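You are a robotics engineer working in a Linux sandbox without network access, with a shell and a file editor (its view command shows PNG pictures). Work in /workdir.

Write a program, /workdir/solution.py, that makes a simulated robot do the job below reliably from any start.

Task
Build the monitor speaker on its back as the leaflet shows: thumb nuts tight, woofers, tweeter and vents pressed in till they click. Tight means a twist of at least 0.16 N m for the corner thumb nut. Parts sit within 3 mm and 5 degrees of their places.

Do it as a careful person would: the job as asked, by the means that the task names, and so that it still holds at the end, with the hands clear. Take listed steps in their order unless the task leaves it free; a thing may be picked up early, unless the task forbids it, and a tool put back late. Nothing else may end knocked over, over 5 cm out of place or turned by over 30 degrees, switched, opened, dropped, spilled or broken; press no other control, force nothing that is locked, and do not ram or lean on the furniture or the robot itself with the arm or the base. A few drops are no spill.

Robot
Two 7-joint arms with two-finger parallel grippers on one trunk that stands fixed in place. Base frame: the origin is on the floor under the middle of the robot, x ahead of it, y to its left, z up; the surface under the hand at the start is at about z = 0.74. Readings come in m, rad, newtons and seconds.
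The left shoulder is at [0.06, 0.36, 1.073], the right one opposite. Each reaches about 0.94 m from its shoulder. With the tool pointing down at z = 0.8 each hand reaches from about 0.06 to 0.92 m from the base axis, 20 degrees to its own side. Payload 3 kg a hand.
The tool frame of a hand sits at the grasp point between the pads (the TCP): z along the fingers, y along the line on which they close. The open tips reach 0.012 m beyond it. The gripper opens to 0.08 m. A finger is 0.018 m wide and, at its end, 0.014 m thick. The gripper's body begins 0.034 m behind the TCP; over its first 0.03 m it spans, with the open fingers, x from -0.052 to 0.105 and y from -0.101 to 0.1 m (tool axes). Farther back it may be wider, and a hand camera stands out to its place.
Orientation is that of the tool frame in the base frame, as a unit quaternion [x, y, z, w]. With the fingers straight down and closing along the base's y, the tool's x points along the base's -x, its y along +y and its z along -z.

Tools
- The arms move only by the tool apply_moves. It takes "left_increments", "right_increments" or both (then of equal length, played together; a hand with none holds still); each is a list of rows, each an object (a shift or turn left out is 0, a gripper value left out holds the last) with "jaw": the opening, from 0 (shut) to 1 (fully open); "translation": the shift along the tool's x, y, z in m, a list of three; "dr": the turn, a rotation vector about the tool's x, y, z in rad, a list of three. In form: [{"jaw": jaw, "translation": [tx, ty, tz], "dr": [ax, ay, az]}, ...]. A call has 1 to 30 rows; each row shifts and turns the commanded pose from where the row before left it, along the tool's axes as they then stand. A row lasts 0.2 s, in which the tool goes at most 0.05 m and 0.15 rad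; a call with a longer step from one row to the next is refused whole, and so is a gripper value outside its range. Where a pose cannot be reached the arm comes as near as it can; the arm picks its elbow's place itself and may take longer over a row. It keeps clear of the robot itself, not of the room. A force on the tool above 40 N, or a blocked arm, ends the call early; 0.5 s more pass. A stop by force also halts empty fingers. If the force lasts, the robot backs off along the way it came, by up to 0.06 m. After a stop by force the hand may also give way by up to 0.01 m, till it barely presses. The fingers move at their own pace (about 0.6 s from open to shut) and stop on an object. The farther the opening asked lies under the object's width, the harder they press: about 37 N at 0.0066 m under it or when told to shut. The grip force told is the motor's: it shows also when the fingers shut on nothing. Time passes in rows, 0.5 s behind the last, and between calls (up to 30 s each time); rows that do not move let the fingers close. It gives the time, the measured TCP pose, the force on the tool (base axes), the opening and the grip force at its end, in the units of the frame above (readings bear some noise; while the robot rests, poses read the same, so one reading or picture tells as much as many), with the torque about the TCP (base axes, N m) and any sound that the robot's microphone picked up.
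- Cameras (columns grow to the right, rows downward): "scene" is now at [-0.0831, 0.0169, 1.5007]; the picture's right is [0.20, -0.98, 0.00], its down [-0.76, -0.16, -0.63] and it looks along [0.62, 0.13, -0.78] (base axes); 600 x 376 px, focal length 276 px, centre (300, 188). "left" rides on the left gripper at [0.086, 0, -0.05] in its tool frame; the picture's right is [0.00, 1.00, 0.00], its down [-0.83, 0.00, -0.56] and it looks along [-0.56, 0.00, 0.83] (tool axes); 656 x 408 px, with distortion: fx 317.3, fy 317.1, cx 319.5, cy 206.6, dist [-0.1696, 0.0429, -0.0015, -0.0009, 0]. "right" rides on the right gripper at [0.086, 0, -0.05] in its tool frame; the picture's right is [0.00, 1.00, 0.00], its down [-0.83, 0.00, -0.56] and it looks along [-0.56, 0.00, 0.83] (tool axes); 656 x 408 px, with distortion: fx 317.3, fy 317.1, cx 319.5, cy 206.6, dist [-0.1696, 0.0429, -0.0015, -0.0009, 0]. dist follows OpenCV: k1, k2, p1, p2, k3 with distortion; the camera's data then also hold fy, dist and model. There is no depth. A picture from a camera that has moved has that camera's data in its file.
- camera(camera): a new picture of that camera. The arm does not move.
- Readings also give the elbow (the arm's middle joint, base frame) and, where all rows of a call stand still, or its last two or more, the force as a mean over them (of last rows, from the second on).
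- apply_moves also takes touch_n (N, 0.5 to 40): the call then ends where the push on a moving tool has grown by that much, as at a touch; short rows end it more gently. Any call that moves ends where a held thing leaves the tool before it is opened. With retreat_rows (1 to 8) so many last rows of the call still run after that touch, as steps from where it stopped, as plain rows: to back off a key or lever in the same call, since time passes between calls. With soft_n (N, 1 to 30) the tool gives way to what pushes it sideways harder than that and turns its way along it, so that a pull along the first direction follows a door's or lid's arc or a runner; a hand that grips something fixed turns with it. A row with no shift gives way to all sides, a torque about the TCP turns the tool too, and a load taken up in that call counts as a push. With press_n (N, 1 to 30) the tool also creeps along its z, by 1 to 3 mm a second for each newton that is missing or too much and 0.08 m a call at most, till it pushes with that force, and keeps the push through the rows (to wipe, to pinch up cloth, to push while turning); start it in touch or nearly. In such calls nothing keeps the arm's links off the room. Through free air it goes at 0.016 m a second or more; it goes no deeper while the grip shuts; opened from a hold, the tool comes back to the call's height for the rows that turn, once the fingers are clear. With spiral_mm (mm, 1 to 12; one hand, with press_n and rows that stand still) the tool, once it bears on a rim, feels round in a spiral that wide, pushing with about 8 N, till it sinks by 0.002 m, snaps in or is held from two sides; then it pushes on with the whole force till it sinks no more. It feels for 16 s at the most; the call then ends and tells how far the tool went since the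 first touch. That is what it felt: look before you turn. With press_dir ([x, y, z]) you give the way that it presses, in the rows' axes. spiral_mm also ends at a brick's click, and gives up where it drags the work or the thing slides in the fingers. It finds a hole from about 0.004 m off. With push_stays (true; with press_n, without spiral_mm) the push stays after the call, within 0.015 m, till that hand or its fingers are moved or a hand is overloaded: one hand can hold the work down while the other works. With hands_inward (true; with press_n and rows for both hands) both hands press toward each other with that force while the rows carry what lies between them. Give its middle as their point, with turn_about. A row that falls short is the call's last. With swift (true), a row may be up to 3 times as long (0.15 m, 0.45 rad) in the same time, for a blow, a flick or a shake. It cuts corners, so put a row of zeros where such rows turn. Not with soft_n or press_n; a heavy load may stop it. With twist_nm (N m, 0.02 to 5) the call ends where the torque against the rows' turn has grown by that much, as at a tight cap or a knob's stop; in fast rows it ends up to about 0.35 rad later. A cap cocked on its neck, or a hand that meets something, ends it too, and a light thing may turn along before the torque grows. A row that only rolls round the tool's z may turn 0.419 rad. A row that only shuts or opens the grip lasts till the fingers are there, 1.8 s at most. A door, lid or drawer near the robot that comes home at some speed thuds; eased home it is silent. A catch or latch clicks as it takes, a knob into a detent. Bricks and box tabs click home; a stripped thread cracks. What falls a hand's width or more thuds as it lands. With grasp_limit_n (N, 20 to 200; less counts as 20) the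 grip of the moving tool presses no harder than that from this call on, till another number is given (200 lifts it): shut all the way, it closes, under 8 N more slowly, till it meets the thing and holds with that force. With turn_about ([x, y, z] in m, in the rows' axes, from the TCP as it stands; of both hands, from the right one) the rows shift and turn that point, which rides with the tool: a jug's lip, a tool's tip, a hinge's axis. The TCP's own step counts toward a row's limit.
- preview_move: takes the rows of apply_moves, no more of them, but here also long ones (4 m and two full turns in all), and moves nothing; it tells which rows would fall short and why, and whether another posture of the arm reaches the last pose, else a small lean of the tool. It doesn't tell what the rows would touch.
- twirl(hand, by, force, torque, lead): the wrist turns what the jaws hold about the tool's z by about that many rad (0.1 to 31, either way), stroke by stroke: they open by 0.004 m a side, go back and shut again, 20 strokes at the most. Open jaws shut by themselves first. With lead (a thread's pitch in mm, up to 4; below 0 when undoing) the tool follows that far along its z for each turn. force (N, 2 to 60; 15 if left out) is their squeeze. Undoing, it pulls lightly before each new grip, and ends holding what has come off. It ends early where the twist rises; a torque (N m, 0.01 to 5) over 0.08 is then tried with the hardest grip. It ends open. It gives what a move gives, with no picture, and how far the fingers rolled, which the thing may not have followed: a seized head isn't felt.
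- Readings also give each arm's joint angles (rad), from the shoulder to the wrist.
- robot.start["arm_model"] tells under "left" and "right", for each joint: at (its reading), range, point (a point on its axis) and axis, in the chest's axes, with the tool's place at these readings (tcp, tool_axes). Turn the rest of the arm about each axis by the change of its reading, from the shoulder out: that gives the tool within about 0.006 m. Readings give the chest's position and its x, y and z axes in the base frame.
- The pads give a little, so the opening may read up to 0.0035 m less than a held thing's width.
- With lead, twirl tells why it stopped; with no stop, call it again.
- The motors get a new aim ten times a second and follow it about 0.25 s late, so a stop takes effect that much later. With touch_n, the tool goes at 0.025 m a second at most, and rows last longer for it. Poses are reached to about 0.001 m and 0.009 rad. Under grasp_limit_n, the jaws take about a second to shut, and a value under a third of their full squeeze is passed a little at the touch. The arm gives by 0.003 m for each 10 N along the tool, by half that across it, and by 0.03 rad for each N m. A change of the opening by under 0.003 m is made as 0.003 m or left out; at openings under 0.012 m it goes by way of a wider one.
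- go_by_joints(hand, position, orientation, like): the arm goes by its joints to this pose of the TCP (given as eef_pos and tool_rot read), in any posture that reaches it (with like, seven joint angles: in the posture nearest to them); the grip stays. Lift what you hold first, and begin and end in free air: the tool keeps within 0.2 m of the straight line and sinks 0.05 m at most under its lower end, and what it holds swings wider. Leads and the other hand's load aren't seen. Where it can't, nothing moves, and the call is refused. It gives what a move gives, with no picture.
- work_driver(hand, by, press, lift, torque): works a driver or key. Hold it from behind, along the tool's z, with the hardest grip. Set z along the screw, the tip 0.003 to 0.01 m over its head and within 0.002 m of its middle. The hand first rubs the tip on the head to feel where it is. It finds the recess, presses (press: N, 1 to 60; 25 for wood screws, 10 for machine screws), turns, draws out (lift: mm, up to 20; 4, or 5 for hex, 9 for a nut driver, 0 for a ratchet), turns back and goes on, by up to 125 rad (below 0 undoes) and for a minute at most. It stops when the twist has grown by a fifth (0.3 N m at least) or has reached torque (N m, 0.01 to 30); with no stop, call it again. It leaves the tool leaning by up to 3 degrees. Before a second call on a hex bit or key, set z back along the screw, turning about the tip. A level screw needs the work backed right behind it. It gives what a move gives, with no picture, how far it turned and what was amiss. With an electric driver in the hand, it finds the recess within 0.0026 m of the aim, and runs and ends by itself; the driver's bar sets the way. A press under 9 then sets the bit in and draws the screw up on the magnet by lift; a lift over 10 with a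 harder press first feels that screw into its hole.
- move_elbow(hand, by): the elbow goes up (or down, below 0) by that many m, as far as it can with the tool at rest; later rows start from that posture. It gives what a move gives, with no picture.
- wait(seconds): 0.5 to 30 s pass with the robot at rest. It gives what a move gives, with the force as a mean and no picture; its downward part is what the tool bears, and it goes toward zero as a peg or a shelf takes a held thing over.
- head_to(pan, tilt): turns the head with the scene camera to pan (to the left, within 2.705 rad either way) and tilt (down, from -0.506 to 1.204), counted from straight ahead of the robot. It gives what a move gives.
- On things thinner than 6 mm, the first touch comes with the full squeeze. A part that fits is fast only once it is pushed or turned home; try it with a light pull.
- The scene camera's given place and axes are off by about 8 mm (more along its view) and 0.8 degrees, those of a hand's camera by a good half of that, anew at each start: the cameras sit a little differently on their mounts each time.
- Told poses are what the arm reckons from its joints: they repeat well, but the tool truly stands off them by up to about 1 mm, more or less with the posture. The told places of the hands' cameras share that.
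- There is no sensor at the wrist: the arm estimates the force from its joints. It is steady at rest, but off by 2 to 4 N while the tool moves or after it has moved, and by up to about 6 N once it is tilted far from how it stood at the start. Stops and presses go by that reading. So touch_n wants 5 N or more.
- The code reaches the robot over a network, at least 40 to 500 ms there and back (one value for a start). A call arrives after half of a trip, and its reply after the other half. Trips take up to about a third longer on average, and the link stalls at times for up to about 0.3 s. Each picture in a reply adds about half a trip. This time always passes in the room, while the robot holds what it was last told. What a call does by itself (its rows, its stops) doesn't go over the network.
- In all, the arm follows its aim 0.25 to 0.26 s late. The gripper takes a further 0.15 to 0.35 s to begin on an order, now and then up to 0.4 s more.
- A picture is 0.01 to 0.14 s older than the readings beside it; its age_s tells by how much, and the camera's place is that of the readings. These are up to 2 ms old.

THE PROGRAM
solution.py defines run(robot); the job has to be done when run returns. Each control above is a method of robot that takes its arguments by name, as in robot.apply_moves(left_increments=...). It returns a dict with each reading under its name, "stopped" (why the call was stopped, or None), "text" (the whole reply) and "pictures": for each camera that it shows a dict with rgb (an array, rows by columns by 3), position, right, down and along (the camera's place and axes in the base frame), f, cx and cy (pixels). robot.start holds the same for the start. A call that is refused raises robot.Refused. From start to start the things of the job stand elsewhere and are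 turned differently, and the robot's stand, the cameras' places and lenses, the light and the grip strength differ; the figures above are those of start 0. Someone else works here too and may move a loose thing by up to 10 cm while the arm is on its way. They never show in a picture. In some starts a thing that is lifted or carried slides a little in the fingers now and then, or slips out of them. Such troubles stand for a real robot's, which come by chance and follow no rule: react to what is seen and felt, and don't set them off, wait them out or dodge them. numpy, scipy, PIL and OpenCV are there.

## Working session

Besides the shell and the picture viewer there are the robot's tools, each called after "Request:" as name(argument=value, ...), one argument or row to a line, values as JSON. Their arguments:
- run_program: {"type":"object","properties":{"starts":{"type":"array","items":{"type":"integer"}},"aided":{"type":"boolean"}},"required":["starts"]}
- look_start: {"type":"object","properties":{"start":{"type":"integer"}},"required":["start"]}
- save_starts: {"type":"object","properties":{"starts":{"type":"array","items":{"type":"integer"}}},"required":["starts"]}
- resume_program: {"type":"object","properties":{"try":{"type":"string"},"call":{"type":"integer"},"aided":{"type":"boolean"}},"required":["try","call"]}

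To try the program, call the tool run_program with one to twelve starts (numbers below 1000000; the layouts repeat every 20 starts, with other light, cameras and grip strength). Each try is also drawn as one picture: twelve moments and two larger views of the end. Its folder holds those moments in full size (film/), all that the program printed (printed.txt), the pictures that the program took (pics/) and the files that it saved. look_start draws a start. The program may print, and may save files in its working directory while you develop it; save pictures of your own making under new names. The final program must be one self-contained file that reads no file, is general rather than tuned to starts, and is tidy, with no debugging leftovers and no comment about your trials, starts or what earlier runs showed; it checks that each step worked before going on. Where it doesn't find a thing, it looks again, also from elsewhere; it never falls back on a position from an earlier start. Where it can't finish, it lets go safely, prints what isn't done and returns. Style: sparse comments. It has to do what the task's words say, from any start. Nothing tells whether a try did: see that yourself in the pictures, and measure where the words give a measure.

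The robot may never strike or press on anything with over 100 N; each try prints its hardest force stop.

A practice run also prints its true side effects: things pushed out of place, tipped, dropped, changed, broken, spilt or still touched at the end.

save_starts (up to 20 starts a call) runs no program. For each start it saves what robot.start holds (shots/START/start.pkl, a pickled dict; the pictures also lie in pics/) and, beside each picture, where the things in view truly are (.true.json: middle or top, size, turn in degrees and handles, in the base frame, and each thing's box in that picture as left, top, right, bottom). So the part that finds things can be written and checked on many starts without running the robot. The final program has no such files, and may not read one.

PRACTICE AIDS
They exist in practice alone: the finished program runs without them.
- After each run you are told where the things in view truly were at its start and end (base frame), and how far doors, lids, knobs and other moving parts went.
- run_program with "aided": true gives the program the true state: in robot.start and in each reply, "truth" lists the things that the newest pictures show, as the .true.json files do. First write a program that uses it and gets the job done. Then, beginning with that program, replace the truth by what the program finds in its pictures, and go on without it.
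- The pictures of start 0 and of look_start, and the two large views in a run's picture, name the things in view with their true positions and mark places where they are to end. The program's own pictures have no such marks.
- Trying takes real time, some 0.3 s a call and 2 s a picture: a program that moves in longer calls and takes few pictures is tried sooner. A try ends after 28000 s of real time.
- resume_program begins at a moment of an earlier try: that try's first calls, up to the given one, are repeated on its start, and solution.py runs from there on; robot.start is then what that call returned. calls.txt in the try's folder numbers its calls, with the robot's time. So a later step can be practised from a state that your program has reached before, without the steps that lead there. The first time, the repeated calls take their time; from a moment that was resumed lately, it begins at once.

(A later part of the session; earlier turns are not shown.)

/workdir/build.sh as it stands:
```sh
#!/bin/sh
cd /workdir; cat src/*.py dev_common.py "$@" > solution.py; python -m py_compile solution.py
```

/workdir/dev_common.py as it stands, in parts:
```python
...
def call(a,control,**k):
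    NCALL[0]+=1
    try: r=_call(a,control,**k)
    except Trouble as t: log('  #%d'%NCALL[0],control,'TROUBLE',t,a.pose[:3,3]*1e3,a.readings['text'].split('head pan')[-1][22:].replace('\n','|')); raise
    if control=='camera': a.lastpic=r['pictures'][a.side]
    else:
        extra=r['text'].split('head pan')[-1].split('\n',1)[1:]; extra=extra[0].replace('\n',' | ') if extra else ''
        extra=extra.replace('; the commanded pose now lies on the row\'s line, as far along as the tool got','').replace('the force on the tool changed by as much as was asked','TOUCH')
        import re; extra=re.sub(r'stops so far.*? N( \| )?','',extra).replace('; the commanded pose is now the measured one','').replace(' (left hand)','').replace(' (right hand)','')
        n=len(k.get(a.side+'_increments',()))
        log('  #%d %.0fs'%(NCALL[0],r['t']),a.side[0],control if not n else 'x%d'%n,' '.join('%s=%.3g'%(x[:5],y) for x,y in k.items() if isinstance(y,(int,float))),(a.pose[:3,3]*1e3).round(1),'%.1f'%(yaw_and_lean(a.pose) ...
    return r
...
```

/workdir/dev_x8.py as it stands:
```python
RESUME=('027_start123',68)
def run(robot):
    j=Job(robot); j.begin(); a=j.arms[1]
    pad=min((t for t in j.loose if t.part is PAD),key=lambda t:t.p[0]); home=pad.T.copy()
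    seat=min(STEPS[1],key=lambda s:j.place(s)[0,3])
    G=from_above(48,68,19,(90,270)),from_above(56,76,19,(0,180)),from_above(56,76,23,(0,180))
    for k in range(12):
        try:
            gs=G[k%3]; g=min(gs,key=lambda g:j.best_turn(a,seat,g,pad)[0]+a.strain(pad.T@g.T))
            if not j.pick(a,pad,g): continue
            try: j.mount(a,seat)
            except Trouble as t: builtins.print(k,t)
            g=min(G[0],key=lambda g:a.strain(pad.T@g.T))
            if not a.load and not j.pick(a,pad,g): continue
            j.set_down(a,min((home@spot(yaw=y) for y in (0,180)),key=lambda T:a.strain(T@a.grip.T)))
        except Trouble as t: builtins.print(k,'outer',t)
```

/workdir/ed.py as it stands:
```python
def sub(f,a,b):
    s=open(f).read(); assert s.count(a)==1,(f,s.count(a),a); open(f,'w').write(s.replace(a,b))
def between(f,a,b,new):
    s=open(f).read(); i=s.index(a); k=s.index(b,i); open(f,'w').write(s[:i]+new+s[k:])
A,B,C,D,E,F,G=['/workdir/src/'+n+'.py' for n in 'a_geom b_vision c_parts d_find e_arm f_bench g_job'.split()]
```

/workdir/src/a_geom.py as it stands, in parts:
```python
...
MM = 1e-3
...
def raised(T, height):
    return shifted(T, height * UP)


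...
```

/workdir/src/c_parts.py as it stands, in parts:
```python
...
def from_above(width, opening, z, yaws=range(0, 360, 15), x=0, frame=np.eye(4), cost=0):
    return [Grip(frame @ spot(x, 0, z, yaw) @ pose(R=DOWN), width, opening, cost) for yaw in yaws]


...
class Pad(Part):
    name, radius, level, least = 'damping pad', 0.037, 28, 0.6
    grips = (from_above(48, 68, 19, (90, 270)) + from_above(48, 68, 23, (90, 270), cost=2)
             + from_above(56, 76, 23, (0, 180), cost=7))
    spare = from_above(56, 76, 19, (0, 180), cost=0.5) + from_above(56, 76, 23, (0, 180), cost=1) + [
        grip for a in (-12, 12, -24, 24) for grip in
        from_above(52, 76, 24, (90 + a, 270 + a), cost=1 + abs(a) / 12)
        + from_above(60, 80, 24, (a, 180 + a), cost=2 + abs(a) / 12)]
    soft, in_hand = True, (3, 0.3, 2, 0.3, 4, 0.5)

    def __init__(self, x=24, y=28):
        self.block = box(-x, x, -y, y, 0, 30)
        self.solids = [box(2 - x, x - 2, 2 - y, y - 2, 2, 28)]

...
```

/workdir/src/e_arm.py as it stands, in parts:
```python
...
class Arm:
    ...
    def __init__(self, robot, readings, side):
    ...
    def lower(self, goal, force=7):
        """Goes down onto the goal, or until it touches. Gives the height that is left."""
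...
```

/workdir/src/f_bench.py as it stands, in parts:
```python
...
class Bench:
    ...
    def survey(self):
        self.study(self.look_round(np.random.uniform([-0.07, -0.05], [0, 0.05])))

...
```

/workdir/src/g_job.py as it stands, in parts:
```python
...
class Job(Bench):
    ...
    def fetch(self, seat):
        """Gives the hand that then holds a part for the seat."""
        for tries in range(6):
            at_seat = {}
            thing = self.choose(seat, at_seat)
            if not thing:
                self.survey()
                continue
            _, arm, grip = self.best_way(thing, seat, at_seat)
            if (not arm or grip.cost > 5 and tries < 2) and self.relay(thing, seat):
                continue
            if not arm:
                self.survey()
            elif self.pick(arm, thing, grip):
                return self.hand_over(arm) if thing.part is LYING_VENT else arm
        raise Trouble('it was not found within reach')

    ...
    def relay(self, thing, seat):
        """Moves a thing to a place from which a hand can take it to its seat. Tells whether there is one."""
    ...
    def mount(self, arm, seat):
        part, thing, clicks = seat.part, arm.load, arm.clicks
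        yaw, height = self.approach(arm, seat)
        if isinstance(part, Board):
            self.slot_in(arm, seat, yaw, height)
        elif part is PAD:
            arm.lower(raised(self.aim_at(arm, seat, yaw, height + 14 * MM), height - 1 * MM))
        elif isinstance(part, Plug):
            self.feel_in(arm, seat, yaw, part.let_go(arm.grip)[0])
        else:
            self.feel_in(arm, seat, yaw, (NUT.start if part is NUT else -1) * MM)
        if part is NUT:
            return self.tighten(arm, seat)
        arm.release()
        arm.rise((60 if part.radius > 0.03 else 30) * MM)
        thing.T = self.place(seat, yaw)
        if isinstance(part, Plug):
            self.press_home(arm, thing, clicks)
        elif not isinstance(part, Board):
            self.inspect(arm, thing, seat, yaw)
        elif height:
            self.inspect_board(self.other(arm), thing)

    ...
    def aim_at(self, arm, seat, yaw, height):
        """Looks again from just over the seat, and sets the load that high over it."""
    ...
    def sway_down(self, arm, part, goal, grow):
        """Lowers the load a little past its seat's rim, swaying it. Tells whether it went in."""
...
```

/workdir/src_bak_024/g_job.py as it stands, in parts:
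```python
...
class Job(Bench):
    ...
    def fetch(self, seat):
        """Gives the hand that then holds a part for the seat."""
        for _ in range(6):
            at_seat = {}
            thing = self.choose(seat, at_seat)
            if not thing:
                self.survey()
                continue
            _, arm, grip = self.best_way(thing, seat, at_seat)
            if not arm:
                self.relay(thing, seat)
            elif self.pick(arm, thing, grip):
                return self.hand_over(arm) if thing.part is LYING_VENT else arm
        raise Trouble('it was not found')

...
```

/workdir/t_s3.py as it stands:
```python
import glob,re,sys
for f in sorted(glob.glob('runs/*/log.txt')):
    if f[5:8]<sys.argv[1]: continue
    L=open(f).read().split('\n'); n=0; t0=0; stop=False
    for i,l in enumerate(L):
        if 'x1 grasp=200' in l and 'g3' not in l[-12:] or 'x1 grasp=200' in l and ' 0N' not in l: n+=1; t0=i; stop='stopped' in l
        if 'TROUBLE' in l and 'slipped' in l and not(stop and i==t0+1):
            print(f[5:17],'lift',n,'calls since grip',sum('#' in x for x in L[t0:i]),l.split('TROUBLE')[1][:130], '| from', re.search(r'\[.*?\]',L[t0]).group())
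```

View /workdir/v/a.png

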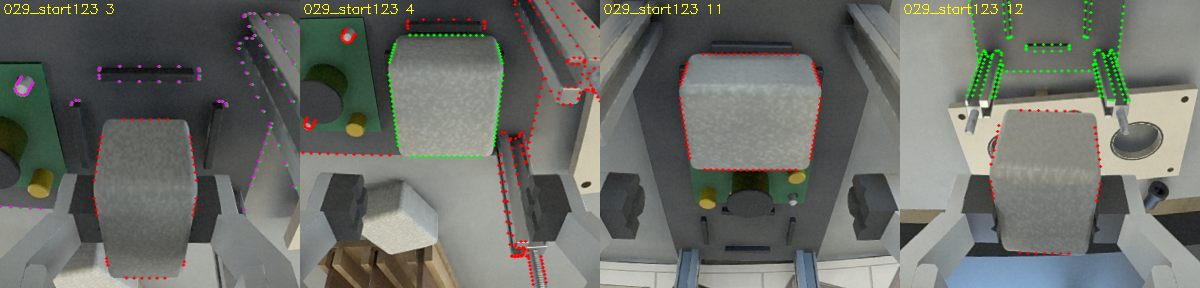

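```bash
cd /workdir; cat > /tmp/e10.py <<'EOF'
from ed import *
between(C,"    grips = (from_above(48, 68, 19, (90, 270))","    def __init__(self, x=24",'''    grips = (from_above(48, 68, 19, (90, 270)) + from_above(48, 68, 22, (90, 270), cost=3)
             + from_above(56, 76, 19, (0, 180), -5, cost=0.5) + from_above(56, 76, 19, (0, 180), 5, cost=0.5))
    spare = [grip for a in (0, -12, 12, -24, 24) for grip in
             from_above(52, 76, 22, (90 + a, 270 + a), cost=1 + abs(a) / 12)
             + from_above(60, 80, 22, (a, 180 + a), cost=1 + abs(a) / 12)]
    soft, in_hand = True, (0.1, 0.3, 3, 0.2, 0.3, 0.3)
    rim, sway = 5.5, (1.5, 1.5, 0)

''')
sub(G,'''            arm.lower(raised(self.aim_at(arm, seat, yaw, height + 14 * MM), height - 1 * MM))
''','''            goal = self.aim_at(arm, seat, yaw, height + 12 * MM)
            if not height:
                self.sway_down(arm, part, goal, 1)
            arm.lower(raised(goal, height - 1 * MM))
''')
sub(G,'''            if (not arm or grip.cost > 5 and tries < 2) and self.relay(thing, seat):
                continue
            if not arm:
                self.survey()
''','''            if not arm:
                if not self.relay(thing, seat):
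                    self.survey()
''')
sub(G,"        for tries in range(6):","        for _ in range(6):")
EOF
python /tmp/e10.py; ls -d runs/027*/state | cut -d/ -f2 > /tmp/rl2;  (PADS=1 python t_j3.py $(cat /tmp/rl2) > /tmp/o1 &  PADS=1 python t_j3.py $(tail -n +10 /tmp/rl) > /tmp/o2; wait); cat /tmp/o1 /tmp/o2 | sed 's/damping //g; s/02._start//' | cut -c1-420
sed -i 's/G=from_above(48,68,19,(90,270)),.*/G=PAD.grips[:2],PAD.grips[4:],PAD.grips[2:4]/; s/for k in range(12)/for k in (0,1,2,1,0,1,2,1,0,1,0,1)/' dev_x8.py; ./build.sh dev_x8.py
```

```text
120 boaL0.0 padL3.2^h0 padL4.0^h0 0s
121 boaL0.9 padL4.5^h0 padL2.9h0 0s
122 boaL0.0 RELAY(pad left cl22.6 w60 lean27 [0.6  0.22]->[0.6  0.22]) padR4.1^h0 1s
123 boaL0.3 padR3.6h0 padR6.6h0 1s
124 boaL0.6 padL6.2^h0 padR2.9h0 1s
125 boaL0.2 padL3.1^h0 RELAY(pad left cl5.0 w52 lean0 [0.8  0.34]->[0.5  0.48]) 1s
126 boaR0.0 padL5.4h0 padL3.7h0 1s
127 boaR0.3 padR5.6h0 padL4.2^h0 1s
128 boaL1.8 padL5.2^h0 padL4.3h0 1s
129 boaR0.2 padL3.1h0 padL3.1^h0 1s
110 boaL0.4 padL2.6h0 padL3.6h0 0s
111 boaR2.0 padL3.5h0 padR3.1h0 1s
112 boaL0.1 padL3.1^h0 padR3.7^h0 0s
113 boaL0.2 padL3.1h0 padL11.9^h15 1s
114 boaR1.7 padL2.8h0 padL3.8h0 1s
116 boaR0.2 padL3.6h0 padR2.7h0 0s
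117 boaL1.3 padL3.8h0 padL3.2^h0 0s
118 boaL0.4 padL3.0h0 padL4.1^h0 0s
119 boaL0.8 padL3.4^h0 padL3.1h0 0s
```

Request:
resume_program(
  try="027_start123",
  call=68,
)

```text
start 123: the program ran to its end; ended at 873 s after 380 calls; force stops 0; side effects: mon crossover is still touched; picture: runs/030_start123/film.png
truly, at the start (base frame, m): speaker frame middle [0.634, -0.001, 0.792], turned -4.0 degrees; crossover board middle [0.412, -0.199, 0.75], turned 103.0 degrees; damping pad middle [0.454, 0.179, 0.755], turned -23.0 degrees; damping pad middle [0.62, 0.136, 0.755], turned 25.0 degrees; long side board middle [0.638, 0.3, 0.783], turned -83.0 degrees; long side board middle [0.683, 0.306, 0.783], turned -83.0 degrees; short side board middle [0.586, 0.352, 0.783], turned -83.0 degrees; short side board middle [0.601, 0.237, 0.783], turned -83.0 degrees; front baffle middle [0.434, -0.014, 0.758], turned -89.0 degrees; corner thumb nut middle [0.431, -0.29, 0.747], turned 92.0 degrees; corner thumb nut middle [0.333, -0.009, 0.747], turned -166.0 degrees; corner thumb nut middle [0.65, -0.342, 0.747], turned -86.0 degrees; corner thumb nut middle [0.333, -0.22, 0.747], turned -8.0 degrees; tweeter middle [0.348, -0.296, 0.752], turned -135.0 degrees; bass vent middle [0.322, -0.114, 0.751], turned 168.0 degrees; bass vent middle [0.707, -0.165, 0.751], turned 179.0 degrees
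truly, at the end (base frame, m): speaker frame middle [0.634, -0.001, 0.792], turned -4.0 degrees; crossover board middle [0.634, 0.0, 0.764], turned 176.0 degrees; damping pad middle [0.573, 0.003, 0.769], turned 176.0 degrees; damping pad middle [0.62, 0.136, 0.755], turned 25.0 degrees; long side board middle [0.638, 0.3, 0.783], turned -83.0 degrees; long side board middle [0.683, 0.306, 0.783], turned -83.0 degrees; short side board middle [0.586, 0.352, 0.783], turned -83.0 degrees; short side board middle [0.601, 0.237, 0.783], turned -83.0 degrees; front baffle middle [0.434, -0.014, 0.758], turned -89.0 degrees; corner thumb nut middle [0.431, -0.29, 0.747], turned 92.0 degrees; corner thumb nut middle [0.333, -0.009, 0.747], turned -166.0 degrees; corner thumb nut middle [0.333, -0.22, 0.747], turned -8.0 degrees; tweeter middle [0.348, -0.296, 0.752], turned -135.0 degrees; bass vent middle [0.322, -0.114, 0.751], turned 168.0 degrees; bass vent middle [0.707, -0.165, 0.751], turned 179.0 degrees; woofer middle [0.461, -0.361, 0.759], turned 149.0 degrees
1 outer the fingers met something on their way to the damping pad
1 outer the fingers met something on their way to the damping pad
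0 outer the fingers met something on their way to the damping pad
1 outer the fingers met something on their way to the damping pad
```

```bash
cd /workdir; grep -E "grasp=|held|PRINT insp|touch=7" runs/030_start123/log.txt | sed 's/stops so far.*//; s/  */ /g; s/damping pad//' | awk '/grasp=/{printf "\n%s %s|",$9,$(NF-3); next} /held/{printf " H%s",$0; next} /touch=7/{next} {printf " %s",$0}' | cut -c1-250 | sed 's/ held//g; s/PRINT inspect/I/' | grep " I "; grep -n -B1 -A2 "touch=8.*TOUCH" runs/030_start123/log.txt | cut -c1-150 | head -12
```

```text
66.6 g27.4| H 2  [ 0.1 -0.9 0.4] [ 0. 0. -0.4] 0.68 n26 H 3  [-0.4 0.3 0.8] [-0.1 -1.6 0.2] 0.82 n31 I  [ 0.1 0.3 0.3 -0.1 -0.1 -0.4] 0.4 1.0 72
157.5 g33.4| H 7  [-0.2 -0.5 0.6] [-0.1 0.3 -0.1] 0.82 n33 H 8  [-0.2 0. -0.2] [-0.1 0. -0. ] 0.95 n38 I  [ 0.4 0.1 0.1 -0.1 -0.3 -0.1] 0.3 1.0 72
156.5 g32.2| H 15  [-0.1 -0.4 -0.5] [ 0.1 0.3 -0.2] 0.74 n29 H 16  [-0. 0.3 0.2] [ 0.2 0.1 -0. ] 1.00 n38 I  [ 1.1 -0.4 -0. -0.1 -0.2 -0.1] 0.1 1.0 72
67.6 g27.4| H 20  [ 0.1 -0.8 1.9] [ 0.1 -0.1 -0.5] 0.74 n28 H 21  [ 0.1 -0.1 0.3] [ 0. -0.2 -0.1] 0.84 n32 I  [-0.4 -0.1 0.2 -0.1 -0. -0.1] 0.3 1.0 72
157.4 g32.0| H 25  [-0.2 -0.4 -0.5] [0.1 0.7 0.1] 1.00 n40 H 26  [-0.1 -0.3 0.2] [ 0.1 0.1 -0. ] 1.00 n39 I  [-0.9 0.1 0.3 -0.2 0.3 -0.1] 0.5 1.0 72
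86.2 g27.4| H 30  [-0. -0.2 0.5] [-0. 0.1 -0.1] 0.79 n27 H 31  [ 0.1 -0. -0. ] [0. 0.4 0. ] 1.00 n34 I  [-0.2 -0.6 0.3 0.1 0.2 -0.7] 0.4 1.0 72
157.4 g31.8| H 35  [-0.1 -0.5 0.1] [ 0. 0.4 -0.2] 0.78 n29 H 36  [-0.1 0.1 -0.4] [0.1 0.3 0.1] 1.00 n37 I  [ 1.5 -0.1 0.2 -0. -0.3 0.3] 0.3 1.0 72
-3.2 g36.8| H 41  [ 1.5 -0.3 -0.6] [ 0.1 1.8 -0.1] 1.00 n38 H 42  [-0.1 -0.1 -0.4] [ 0.1 -0.3 -0. ] 1.00 n38 I  [ 1.2 0.3 0.1 0. -0.3 -0.1] 0.2 1.0 72
67.6 g27.4| H 46  [ 0.1 -0.4 0.7] [-0. -0.1 -0.2] 0.85 n34 H 47  [ 1.5 -0.1 -1. ] [-0. 1.8 0.3] 1.00 n42 I  [-0.1 1.4 0.3 -0. -0.2 -0. ] 0.4 1.0 72
157.2 g32.2| H 51  [-0.1 -0.6 -0.5] [ 0. 0.4 -0.2] 0.78 n31 H 52  [-0.2 0.5 0.1] [0. 0. 0.] 0.80 n32 I  [-2.2 0.5 0.2 0.1 0.6 0.1] 0.5 1.0 72
258-  #260 515s r x1  [572.4   2.5 792.6] 86.2 [ 0. -1. -1.] g69.0 0N m-0.03 J0.1,-0.1 
259:  #261 517s r x5 touch=8 [573.2   3.  786.7] 86.2 [-0. -1.  1.] g69.0 0N m0.04 J0.1,-0.1 stopped in row 4: TOUCH
260:  #262 518s r x3 touch=8 [572.7   2.5 786.5] 86.2 [-0. -0.  1.] g69.0 0N m0.04 J0.1,-0.1 stopped in row 2: TOUCH
261--- pick right damping pad 
262-  #263 519s r x4  [573.    2.5 930.4] 86.2 [ 1. -1. -2.] g69.0 0N m-0.11 J0.1,-0.1 
--
349-  #326 644s r x1 touch=12 [572.8   2.3 792.2] 86.5 [-0. -1.  0.] g68.6 0N m-0.06 J0.1,-0.1 
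350:  #327 645s r x5 touch=8 [573.5   2.3 786.8] 86.5 [-1. -1.  0.] g68.6 0N m-0.13 J0.1,-0.2 stopped in row 4: TOUCH
351:  #328 646s r x3 touch=8 [573.5   2.5 786.6] 86.5 [-2. -1.  1.] g68.6 0N m-0.16 J0.1,-0.2 stopped in row 2: TOUCH
352--- pick right damping pad 
353-  #329 647s r x4  [573.3   1.5 928.6] 86.5 [ 1.  0. -3.] g68.6 0N m-0.07 J0.2,-0.1 
--
```

```bash
cd /workdir; python t_s3.py 017 | grep -v "damping" | cut -c1-230; grep -n "======" runs/027_start129/log.txt | head -9
```

```text
020_start104 lift 1 calls since grip 2  the crossover board slipped out of the fingers [ 438.1 -144.   916. ] |stopped in row 4 (left hand): the held thing left the tool | from [ 438.6 -144.5  762.5]
020_start109 lift 16 calls since grip 5  the short side board slipped out of the fingers [598.  171.2 894.1] |stopped in row 1 (left hand): the held thing left the tool;  | from [675.4 393.9 812.8]
024_start110 lift 4 calls since grip 1  the long side board slipped out of the fingers [614.6 436.5 842.5]  | from [614.8 436.1 813.1]
024_start116 lift 10 calls since grip 4  the thumb nut slipped out of the fingers [606.8 -61.1 963.4] |stopped in row 8 (right hand): the held thing left the tool; the co | from [658.9 -50.7 853.3]
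027_start120 lift 1 calls since grip 3  the crossover board slipped out of the fingers [596.8 145.3 929.6] |heard: thud | from [ 411.3 -138.9  764.9]
027_start122 lift 10 calls since grip 2  the front baffle slipped out of the fingers [346.9  54.8 925.9] ]|stopped in row 3 (left hand): the held thing left the tool; the | from [345.7  55.  767.1]
55:====== 41 crossover board [0. 0.]
91:====== 66 damping pad [-63.   0.]
131:====== 95 damping pad [63.  0.]
164:====== 117 long side board [  0. -49.]
210:====== 149 long side board [ 0. 49.]
257:====== 182 short side board [-104.    0.]
304:====== 215 short side board [104.   0.]
344:====== 241 front baffle [0. 0.]
381:====== 267 thumb nut [-104.  -49.]
```

```bash
cd /workdir && wc -l src/*.py && cat build.sh && cat src/g_job.py
```

```text
   89 src/a_geom.py
  362 src/b_vision.py
  361 src/c_parts.py
  126 src/d_find.py
  240 src/e_arm.py
  247 src/f_bench.py
  453 src/g_job.py
 1878 total
#!/bin/sh
cd /workdir; cat src/*.py dev_common.py "$@" > solution.py; python -m py_compile solution.py


# ---------------------------------------------------------------- the job

class Job(Bench):
    def build(self):
        self.begin()
        for _ in range(3):
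            if not (self.speaker and self.rack):
                self.survey()
        if not (self.speaker and self.rack):
            raise Trouble('the frame or the rack of boards was not found')
        for step in STEPS:
            if step[0].part is LONG_BOARD:
                self.make_room()
            for seat in sorted(step, key=lambda seat: -self.arms[0].stretch(self.place(seat))):
                self.fill(seat)

    def place(self, seat, yaw=0):
        return self.speaker.T @ seat.T @ spot(yaw=yaw)

    def fill(self, seat):
        for attempts_left in range(5, -1, -1):
            try:
                self.free_hands()
                arm = self.fetch(seat)
                thing = arm.load
                self.mount(arm, seat)
                break
            except Trouble as trouble:
                print(f'{seat.part.name}: {trouble}')
                if not attempts_left:
                    raise
        self.loose.remove(thing)
        self.filled.append(seat)
        self.speaker.part = Speaker(self.filled)

    def free_hands(self):
        for arm in self.arms:
            if arm.load:
                thing = arm.load
                T = self.free_place(arm, thing, arm.grip) if thing.slot is None else self.rack.T @ thing.slot
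                if T is None:
                    raise Trouble(f'there is no room to put the {thing.part.name} down')
                self.set_down(arm, T)

    # ---- getting a part into the right hand

    def best_turn(self, arm, seat, grip, thing):
        """The cost, the yaw and the height of release of the best way into the seat."""
        points = self.points(thing)
        return min((self.cost(arm, raised(self.place(seat, yaw) @ grip.T, height), grip.width + 10 * MM, points)
                    + 2 * k ** 0.5, yaw, height)
                   for yaw in seat.part.symmetry for k, height in enumerate(seat.part.let_go(grip)))

    def best_way(self, thing, seat, at_seat):
        """The cost, the hand and the grip with which the thing is best taken to the seat."""
        best, points = (np.inf, None, None), self.points(thing)
        for arm in self.arms:
            for grip in thing.part.grips:
                last = self.other(arm) if thing.part is LYING_VENT else arm
                key = last, seat, seat.part.grips[0] if isinstance(seat.part, Round) else grip
                if key not in at_seat:
                    at_seat[key] = self.best_turn(*key, thing)[0] + grip.cost
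                if at_seat[key] < best[0]:
                    cost = at_seat[key] + self.cost(arm, thing.T @ grip.T, grip.opening, points)
                    best = (cost, arm, grip) if cost < best[0] else best
        return best

    def choose(self, seat, at_seat):
        """The thing for the seat, with the other empty seats of its kind in mind."""
        things = [thing for thing in self.loose if thing.part.name == seat.part.name]
        things = [thing for thing in things if norm(thing.p - self.place(seat)[:3, 3]) < 0.025] or things
        seats = [seat] + [s for s in SEATS if s.part is seat.part and s is not seat and s not in self.filled]
        if things:
            costs = [[min(self.best_way(thing, s, at_seat)[0], 30) for thing in things] for s in seats[:len(things)]]
            return things[linear_sum_assignment(costs)[1][0]]

    def fetch(self, seat):
        """Gives the hand that then holds a part for the seat."""
        for _ in range(6):
            at_seat = {}
            thing = self.choose(seat, at_seat)
            if not thing:
                self.survey()
                continue
            _, arm, grip = self.best_way(thing, seat, at_seat)
            if not arm:
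                if not self.relay(thing, seat):
                    self.survey()
            elif self.pick(arm, thing, grip):
                return self.hand_over(arm) if thing.part is LYING_VENT else arm
        raise Trouble('it was not found within reach')

    @contextmanager
    def ahead(self, seat):
        """Pretends for a while that the steps before the seat's are done."""
        done = [s for s in SEATS[:SEATS.index(seat)] if s.part is not seat.part]
        now = self.speaker.part, self.loose
        self.speaker.part = Speaker({*done, *self.filled})
        self.loose = [thing for thing in self.loose if all(thing.part.name != s.part.name for s in done)]
        yield
        self.speaker.part, self.loose = now

    def ways_out(self, thing):
        """Cost, hand and grip of the ways to lift the thing at all, the best first."""
        part, points, ways = thing.part, self.points(thing), []
        for grip in part.grips + part.spare:
            for lean in (0, -15, 15, -27, 27, -38, 38):
                T = raised(nudge(thing.T @ grip.T, [0, 0, 0, 0, lean * DEG, 0]), 3 * MM if lean else 0)
                ways += [(grip.cost + abs(lean) / 15 + self.cost(arm, T, grip.opening, points), arm,
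                          grip.at(inv(thing.T) @ T)) for arm in self.arms]
        return sorted(ways, key=lambda way: way[0])

    def relay(self, thing, seat):
        """Moves a thing to a place from which a hand can take it to its seat. Tells whether there is one."""
        at_seat = {}

        def suits(T):
            before, thing.T = thing.T, T
            with self.ahead(seat):
                cost = self.best_way(thing, seat, at_seat)[0]
            thing.T = before
            return cost < min(at_seat.values()) + slack

        ways = [way for way in self.ways_out(thing) if way[0] < np.inf] if thing.slot is None else []
        ways = ways[:3] + [way for way in ways[3:] if way[1] is not ways[0][1]][:2]
        for slack, (_, arm, grip) in product((2, 6), ways):
            T = self.free_place(arm, thing, grip, suits, slack + 2)
            if T is not None:
                if self.pick(arm, thing, grip):
                    self.set_down(arm, T)
                return True
        return False

    def make_room(self):
        """Moves those things aside that the walls of the speaker are going to hem in."""
        for seat in [seat for seat in SEATS if isinstance(seat.part, Round)]:
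            with self.ahead(seat):
                thing = self.choose(seat, {})
                hemmed = thing and not self.best_way(thing, seat, {})[1]
                later = self.ways_out(thing)[0][0] if hemmed else 0
            if hemmed and self.ways_out(thing)[0][0] < later - 1:
                try:
                    self.relay(thing, seat)
                except Trouble as trouble:
                    print(f'{seat.part.name}: {trouble}')
                    self.free_hands()

    def hand_over(self, giver):
        """Passes a vent, held by its tube, to the other hand, which takes it by its flange."""
        taker, vent, grip = self.other(giver), giver.load, VENT.grips[0]
        self.travel(giver, upright([0.45, 0, 0.96], -giver.sign * 90 * DEG, [-giver.sign * 42 * DEG, 0, 0]))

        def target():
            z = -vent.T[:3, 2]
            y = unit(np.cross(z, giver.pose[:3, 2]))
            return pose(apply(vent.T, grip.T[:3, 3]), np.c_[np.cross(y, z), y, z])

        self.travel(taker, nudge(target(), [0, 0, -0.07, 0, 0, 0]), grip.opening, alone=False)
        taker.go(nudge(target(), [0, 0, -0.025, 0, 0, 0]), touch_n=10)
        found = locate_held(taker.look(), VENT, vent.T, giver.pose, (4, 2, 4, 2, 8, 2), giver.hand)
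        if found.shows(VENT):
            vent.T = found.T
        goal, T = target(), vent.T
        taker.go(goal, touch_n=8)
        taker.take(vent, grip.at(inv(T) @ goal))
        giver.release()
        vent.part = VENT
        giver.go(nudge(giver.aim, [0, 0, -0.05, 0, 0, 0]), step=0.02)
        self.park(giver)
        return taker

    # ---- putting a part into its seat

    def mount(self, arm, seat):
        part, thing, clicks = seat.part, arm.load, arm.clicks
        yaw, height = self.approach(arm, seat)
        if isinstance(part, Board):
            self.slot_in(arm, seat, yaw, height)
        elif part is PAD:
            goal = self.aim_at(arm, seat, yaw, height + 12 * MM)
            if not height:
                self.sway_down(arm, part, goal, 1)
            arm.lower(raised(goal, height - 1 * MM))
        elif isinstance(part, Plug):
            self.feel_in(arm, seat, yaw, part.let_go(arm.grip)[0])
        else:
            self.feel_in(arm, seat, yaw, (NUT.start if part is NUT else -1) * MM)
        if part is NUT:
            return self.tighten(arm, seat)
        arm.release()
        arm.rise((60 if part.radius > 0.03 else 30) * MM)
        thing.T = self.place(seat, yaw)
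        if isinstance(part, Plug):
            self.press_home(arm, thing, clicks)
        elif not isinstance(part, Board):
            self.inspect(arm, thing, seat, yaw)
        elif height:
            self.inspect_board(self.other(arm), thing)

    def approach(self, arm, seat):
        """Brings the load high over its seat, and gives the yaw and the height at which to let it go."""
        for _ in range(3):
            cost, yaw, height = self.best_turn(arm, seat, arm.grip, arm.load)
            if cost == np.inf:
                raise Trouble('its seat is out of reach')
            goal = self.place(seat, yaw) @ arm.grip.T
            self.travel(arm, raised(goal, max(SAFE - goal[2, 3], 0.14 if seat.part is BAFFLE else 0)))
            view = arm.look()
            if not isinstance(seat.part, Board):
                self.measure_load(arm, view, 0.55)
            if self.sight(view, self.speaker):
                return yaw, height
            self.look_for(arm, self.speaker)
        raise Trouble('the frame was not found')

    def aim_at(self, arm, seat, yaw, height):
        """Looks again from just over the seat, and sets the load that high over it."""
        arm.go(raised(self.place(seat, yaw) @ arm.grip.T, height + (50 if seat.part is BAFFLE else 8) * MM), touch_n=12)
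        view = arm.look()
        self.measure_load(arm, view, 0.72)
        if seat.part is NUT and arm.grip.T[2, 3] > (NUT.top + 7) * MM:
            raise Trouble('it has slid to the fingertips')
        if not self.sight(view, self.speaker):
            yaw, _ = self.approach(arm, seat)
            arm.go(raised(self.place(seat, yaw) @ arm.grip.T, height + 8 * MM), touch_n=12)
        goal = self.place(seat, yaw) @ arm.grip.T
        arm.settle(raised(goal, height))
        return goal

    def sway_down(self, arm, part, goal, grow):
        """Lowers the load a little past its seat's rim, swaying it. Tells whether it went in."""
        offsets = swaying(part.sway, 24, grow)
        heights = np.linspace(part.rim + 1.5, part.rim - 4.5, len(offsets)) * MM
        if arm.move(*[raised(goal, z) @ off for z, off in zip(heights, offsets)], touch_n=7):
            return True
        for more in (1.2, 2):
            if arm.over(goal) < (part.rim - 2.8) * MM:
                break
            if part is NUT:
                arm.press(8, [np.eye(4)] * 3, spiral_mm=2 * more)
            else:
                arm.press(6, swaying(part.sway, 18, grow * more))
        return arm.over(goal) < (part.rim - 2.8) * MM

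    def push_down(self, arm, part, goal, depth):
        for _ in range(3):
            if arm.lower(raised(arm.aim, depth - arm.aim[2, 3] + goal[2, 3])) < 2.5 * MM:
                return True
            arm.press(6, swaying(part.sway, 12))
            if arm.over(goal) < depth + 2.5 * MM:
                return True
        return False

    def on_stud(self, arm, seat):
        view = arm.look()
        self.measure_load(arm, view, 0.6)
        self.sight(view, self.speaker)
        off = offset(self.place(seat), arm.load.T)
        return norm(off[:2]) < 3.5 * MM and off[2] < (NUT.rim - 1) * MM

    def feel_in(self, arm, seat, yaw, depth):
        """Sets the load in until it is only depth over its seat."""
        part = seat.part
        for grow in (1, 1.3, 1.7):
            if grow > 1:
                yaw, _ = self.approach(arm, seat)
            goal = self.aim_at(arm, seat, yaw, (part.rim + 4) * MM)
            if self.sway_down(arm, part, goal, grow) and self.push_down(arm, part, goal, depth):
                if part is not NUT or self.on_stud(arm, seat):
                    return
            arm.rise((part.rim + 10) * MM - arm.over(goal))
        raise Trouble('it did not go in')

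    def watch_from(self, arm, T):
        """A pose from which the other hand sees the face of a board that this one holds over T."""
        watcher, points, best = self.other(arm), self.points(arm.load), (np.inf, None)
        limb = np.linspace(arm.shoulder, arm.wrist_point(arm.pose), 20)
        for turn in [side + a for side in (90, 270) for a in range(-60, 61, 10)]:
            yaw = yaw_of(T) + turn * DEG
            for distance in (0.2, 0.24):
                goal = upright([*T[:2, 3], 0.97] - rz(yaw) @ [distance, 0, 0], yaw, rz(yaw) @ [0, -25 * DEG, 0])
                own = np.linspace(watcher.shoulder, watcher.wrist_point(goal), 20)
                apart = np.linalg.norm(own[:, None] - limb, axis=-1).min()
                cost = watcher.strain(goal) / 2 + (wrap(turn - 90, 180) / 30) ** 2 + 20 * distance \
                    + 3 * ramp(apart, 0.28, 0.18)
                if cost < best[0] and apart > 0.18 and self.clearance(goal, 0.08, points) > 30 * MM:
                    best = cost, goal
        if best[1] is None:
            raise Trouble('the other hand cannot see the board')
        return best[1]

    def watch(self, arm, T):
        """Measures by the other hand's camera how the board sits. Gives its lower corners' heights over T."""
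        view, board = self.other(arm).look(), arm.load
        frame = Thing(self.speaker.part, self.speaker.T)
        found = locate(view, frame.part, frame.T, 5 * MM, 0, (5, 5, 1, 0, 0, 1), self.solids(self.speaker) + arm.hand)
        if not found.shows(frame.part, 0.65):
            raise Trouble('the frame is not where it was')
        frame.T = found.T
        tool = frame.T @ inv(self.speaker.T) @ arm.pose
        found = locate_held(view, board.part, tool @ inv(arm.grip.T), tool, board.part.in_hand, arm.hand + frame.solids)
        if found.share > 0.5 and found.count >= 30:
            arm.grip = arm.grip.at(inv(found.T) @ tool)
            board.T = arm.pose @ inv(arm.grip.T)
        return apply(board.T, [[s * board.part.radius, 0, 0] for s in (-1, 1)])[:, 2] - T[2, 3]

    def slot_in(self, arm, seat, yaw, height):
        part = seat.part
        self.travel(self.other(arm), self.watch_from(arm, self.place(seat)), 0.08, alone=False)
        for grow in (1, 1, 1.4, 1.4, 1.8):
            self.watch(arm, self.place(seat))
            arm.settle(raised(self.place(seat, yaw) @ arm.grip.T, (part.rim + 8) * MM))
            self.sight(arm.look(), self.speaker)
            self.watch(arm, self.place(seat))
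            goal = self.place(seat, yaw) @ arm.grip.T
            arm.settle(raised(goal, (part.rim + 4) * MM))
            self.sway_down(arm, part, goal, grow)
            if self.watch(arm, self.place(seat)).max() < (part.rim - 2) * MM:
                goal = self.place(seat, yaw) @ arm.grip.T
                arm.go(raised(goal, arm.over(goal) - 1 * MM), touch_n=12)
                for _ in range(3):
                    if arm.lower(raised(goal, height - 2 * MM), 8) < 4 * MM:
                        return
                    arm.press(6, swaying(part.sway, 12, 0.7))
            arm.rise((part.rim + 12) * MM - arm.over(goal))
        raise Trouble('it did not go into its slots')

    def stroke_room(self, arm, p, yaw):
        """The yaw at which a stroke on a nut at p begins, and how far it may turn."""
        points = self.points(self.speaker, *[t for t in self.loose if norm(t.p - p) < 0.02])

        def room(way):
            for a in np.arange(1, 19) * 10 * DEG:
                turned = upright(p + 16 * MM * UP, yaw + way * a)
                if arm.strain(turned) == np.inf or self.clearance(turned, 32 * MM, points) < 10 * MM:
                    return a - 10 * DEG
            return np.pi

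        back, on = room(1), room(-1)
        if back + on < 0.5:
            raise Trouble('there is no room to turn it')
        stroke = min(back + on, 3.2)
        return yaw + stroke * back / (back + on), stroke

    def tighten(self, arm, seat):
        yaw = yaw_and_lean(arm.pose)[0]
        first, stroke = self.stroke_room(arm, self.place(seat)[:3, 3], yaw)
        arm.roll(max(0, wrap(yaw - first + stroke / 2) + stroke / 2))
        nut = arm.release()
        for angle in (44, 24, 24, 12):
            tight = self.run_down(arm, seat, angle)
            arm.jaw(32 * MM, grasp_limit_n=200)
            arm.rise(30 * MM)
            if self.nut_height(arm, nut, seat) < 2.5 * MM and tight:
                return
        self.faults.append('a thumb nut is not tight')

    def run_down(self, arm, seat, angle):
        """Turns the nut by the angle with a light grip, then home with the hardest. Tells whether it is tight."""
        p = self.place(seat)[:3, 3] + 16 * MM * UP
        first, stroke = self.stroke_room(arm, self.place(seat)[:3, 3], yaw_and_lean(arm.pose)[0])
        arm.settle(upright(p, first - stroke))
        if not all(arm.stroke(stroke, 20) for _ in range(int(angle / stroke + 1))):
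            return False
        # A hard twist may turn the frame; gripped across this spoke, the nut then stays between the pads.
        spoke, middle, spare = np.arctan2(*(p - self.speaker.p)[1::-1]), first - stroke / 2, (stroke - 0.5) / 2
        yaw = middle + np.clip(wrap(spoke - middle, np.pi), -spare, spare)
        arm.jaw(32 * MM)
        arm.settle(upright(p, yaw - 0.25))
        if not all(arm.stroke(0.5, 200) for _ in range(2)):
            return False
        arm.jaw(32 * MM)
        arm.go(upright(p, yaw + 0.25))
        return arm.meets_twist(0.18)

    def nut_height(self, arm, nut, seat):
        """How far over the baffle the nut stands on its stud."""
        for _ in range(3):
            view = arm.look()
            if self.sight(view, self.speaker):
                fits = [fit(view, NUT, raised(self.place(seat), z), (0.3, 0.3, 2, 0, 0, 0)) for z in (0, 3 * MM, 6 * MM)]
                found = max(fits, key=lambda found: found.count)
                if found.shows(NUT, 0.8):
                    nut.T = found.T
                    return offset(self.place(seat), nut.T)[2]
            else:
                self.look_for(arm, self.speaker)
            self.travel(arm, raised(self.place(seat, self.best_turn(arm, seat, NUT.grips[0], nut)[1]) @ NUT.grips[0].T, 0.04))
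        self.loose.remove(nut)
        raise Trouble('it came off its stud')

    @staticmethod
    def check(thing, found, height, aside=np.inf):
        """Objects if the thing was found to stand higher than it should, or off to a side."""
        part, off = thing.part, offset(thing.T, found.T)
        lift = (apply(found.T, part.points) - apply(thing.T, part.points))[:, 2].max()
        print('inspect', part.name, (off / np.repeat([MM, DEG], 3)).round(1), round(lift / MM, 1), round(found.share, 2), found.count)
        if found.shows(part):
            thing.T = found.T
            if lift > height or norm(off[:2]) > aside:
                raise Trouble('it does not sit right')

    def inspect(self, arm, thing, seat, yaw):
        view = arm.look()
        if thing.part is not BAFFLE:
            self.sight(view, self.speaker)
        thing.T = self.place(seat, yaw)
        self.check(thing, locate(view, thing.part, thing.T, 3 * MM, 0, [3] * 6, self.speaker.solids), 3.2 * MM, 3 * MM)

    def inspect_board(self, watcher, board):
        """For a board that was left to slide the rest of its way down."""
        view, solids = watcher.look(), self.speaker.solids + self.other(watcher).hand
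        self.check(board, max((fit(view, board.part, raised(board.T, z), (1, 1, 3, 0.1, 3, 0.1), solids, board.T)
                               for z in np.arange(0, 40, 2) * MM), key=lambda found: found.count), 5 * MM)

    def press_home(self, arm, plug, clicks):
        """Pushes on the flange with both fingertips, harder each time, until it clicks."""
        part, yaw, depth = plug.part, yaw_and_lean(arm.aim)[0], plug.p[2]
        for forces in ((14, 26, 32), (26, 36)):
            self.check(plug, locate(arm.look(), part, plug.T, 3 * MM, 0, (2, 2, 2, 3, 3, 0), self.speaker.solids), 7 * MM)
            goal = upright([*plug.p[:2], depth + (part.top + 12) * MM], yaw)
            arm.go(raised(goal, 12 * MM), opening=part.apart * MM, touch_n=12)
            arm.settle(raised(goal, 8 * MM))
            arm.lower(goal)
            for force in forces:
                if arm.clicks == clicks:
                    arm.press(force, [np.eye(4)] * 8)
            arm.rise(30 * MM)
            if arm.clicks > clicks:
                return
        self.faults.append(f'a {part.name} did not click')

    def finish(self):
        try:
            self.free_hands()
        except Trouble as trouble:
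            print(f'could not put down what was held: {trouble}')
        for arm in self.arms:
            with suppress(Trouble):
                self.park(arm)


def run(robot):
    job = Job(robot)
    try:
        job.build()
    except Trouble as trouble:
        print(f'stopped: {trouble}')
    job.finish()
    faults = job.faults + [f'a {seat.part.name} is not fitted' for seat in SEATS if seat not in job.filled]
    print('not done: ' + '; '.join(faults) if faults else 'the speaker is built')
```

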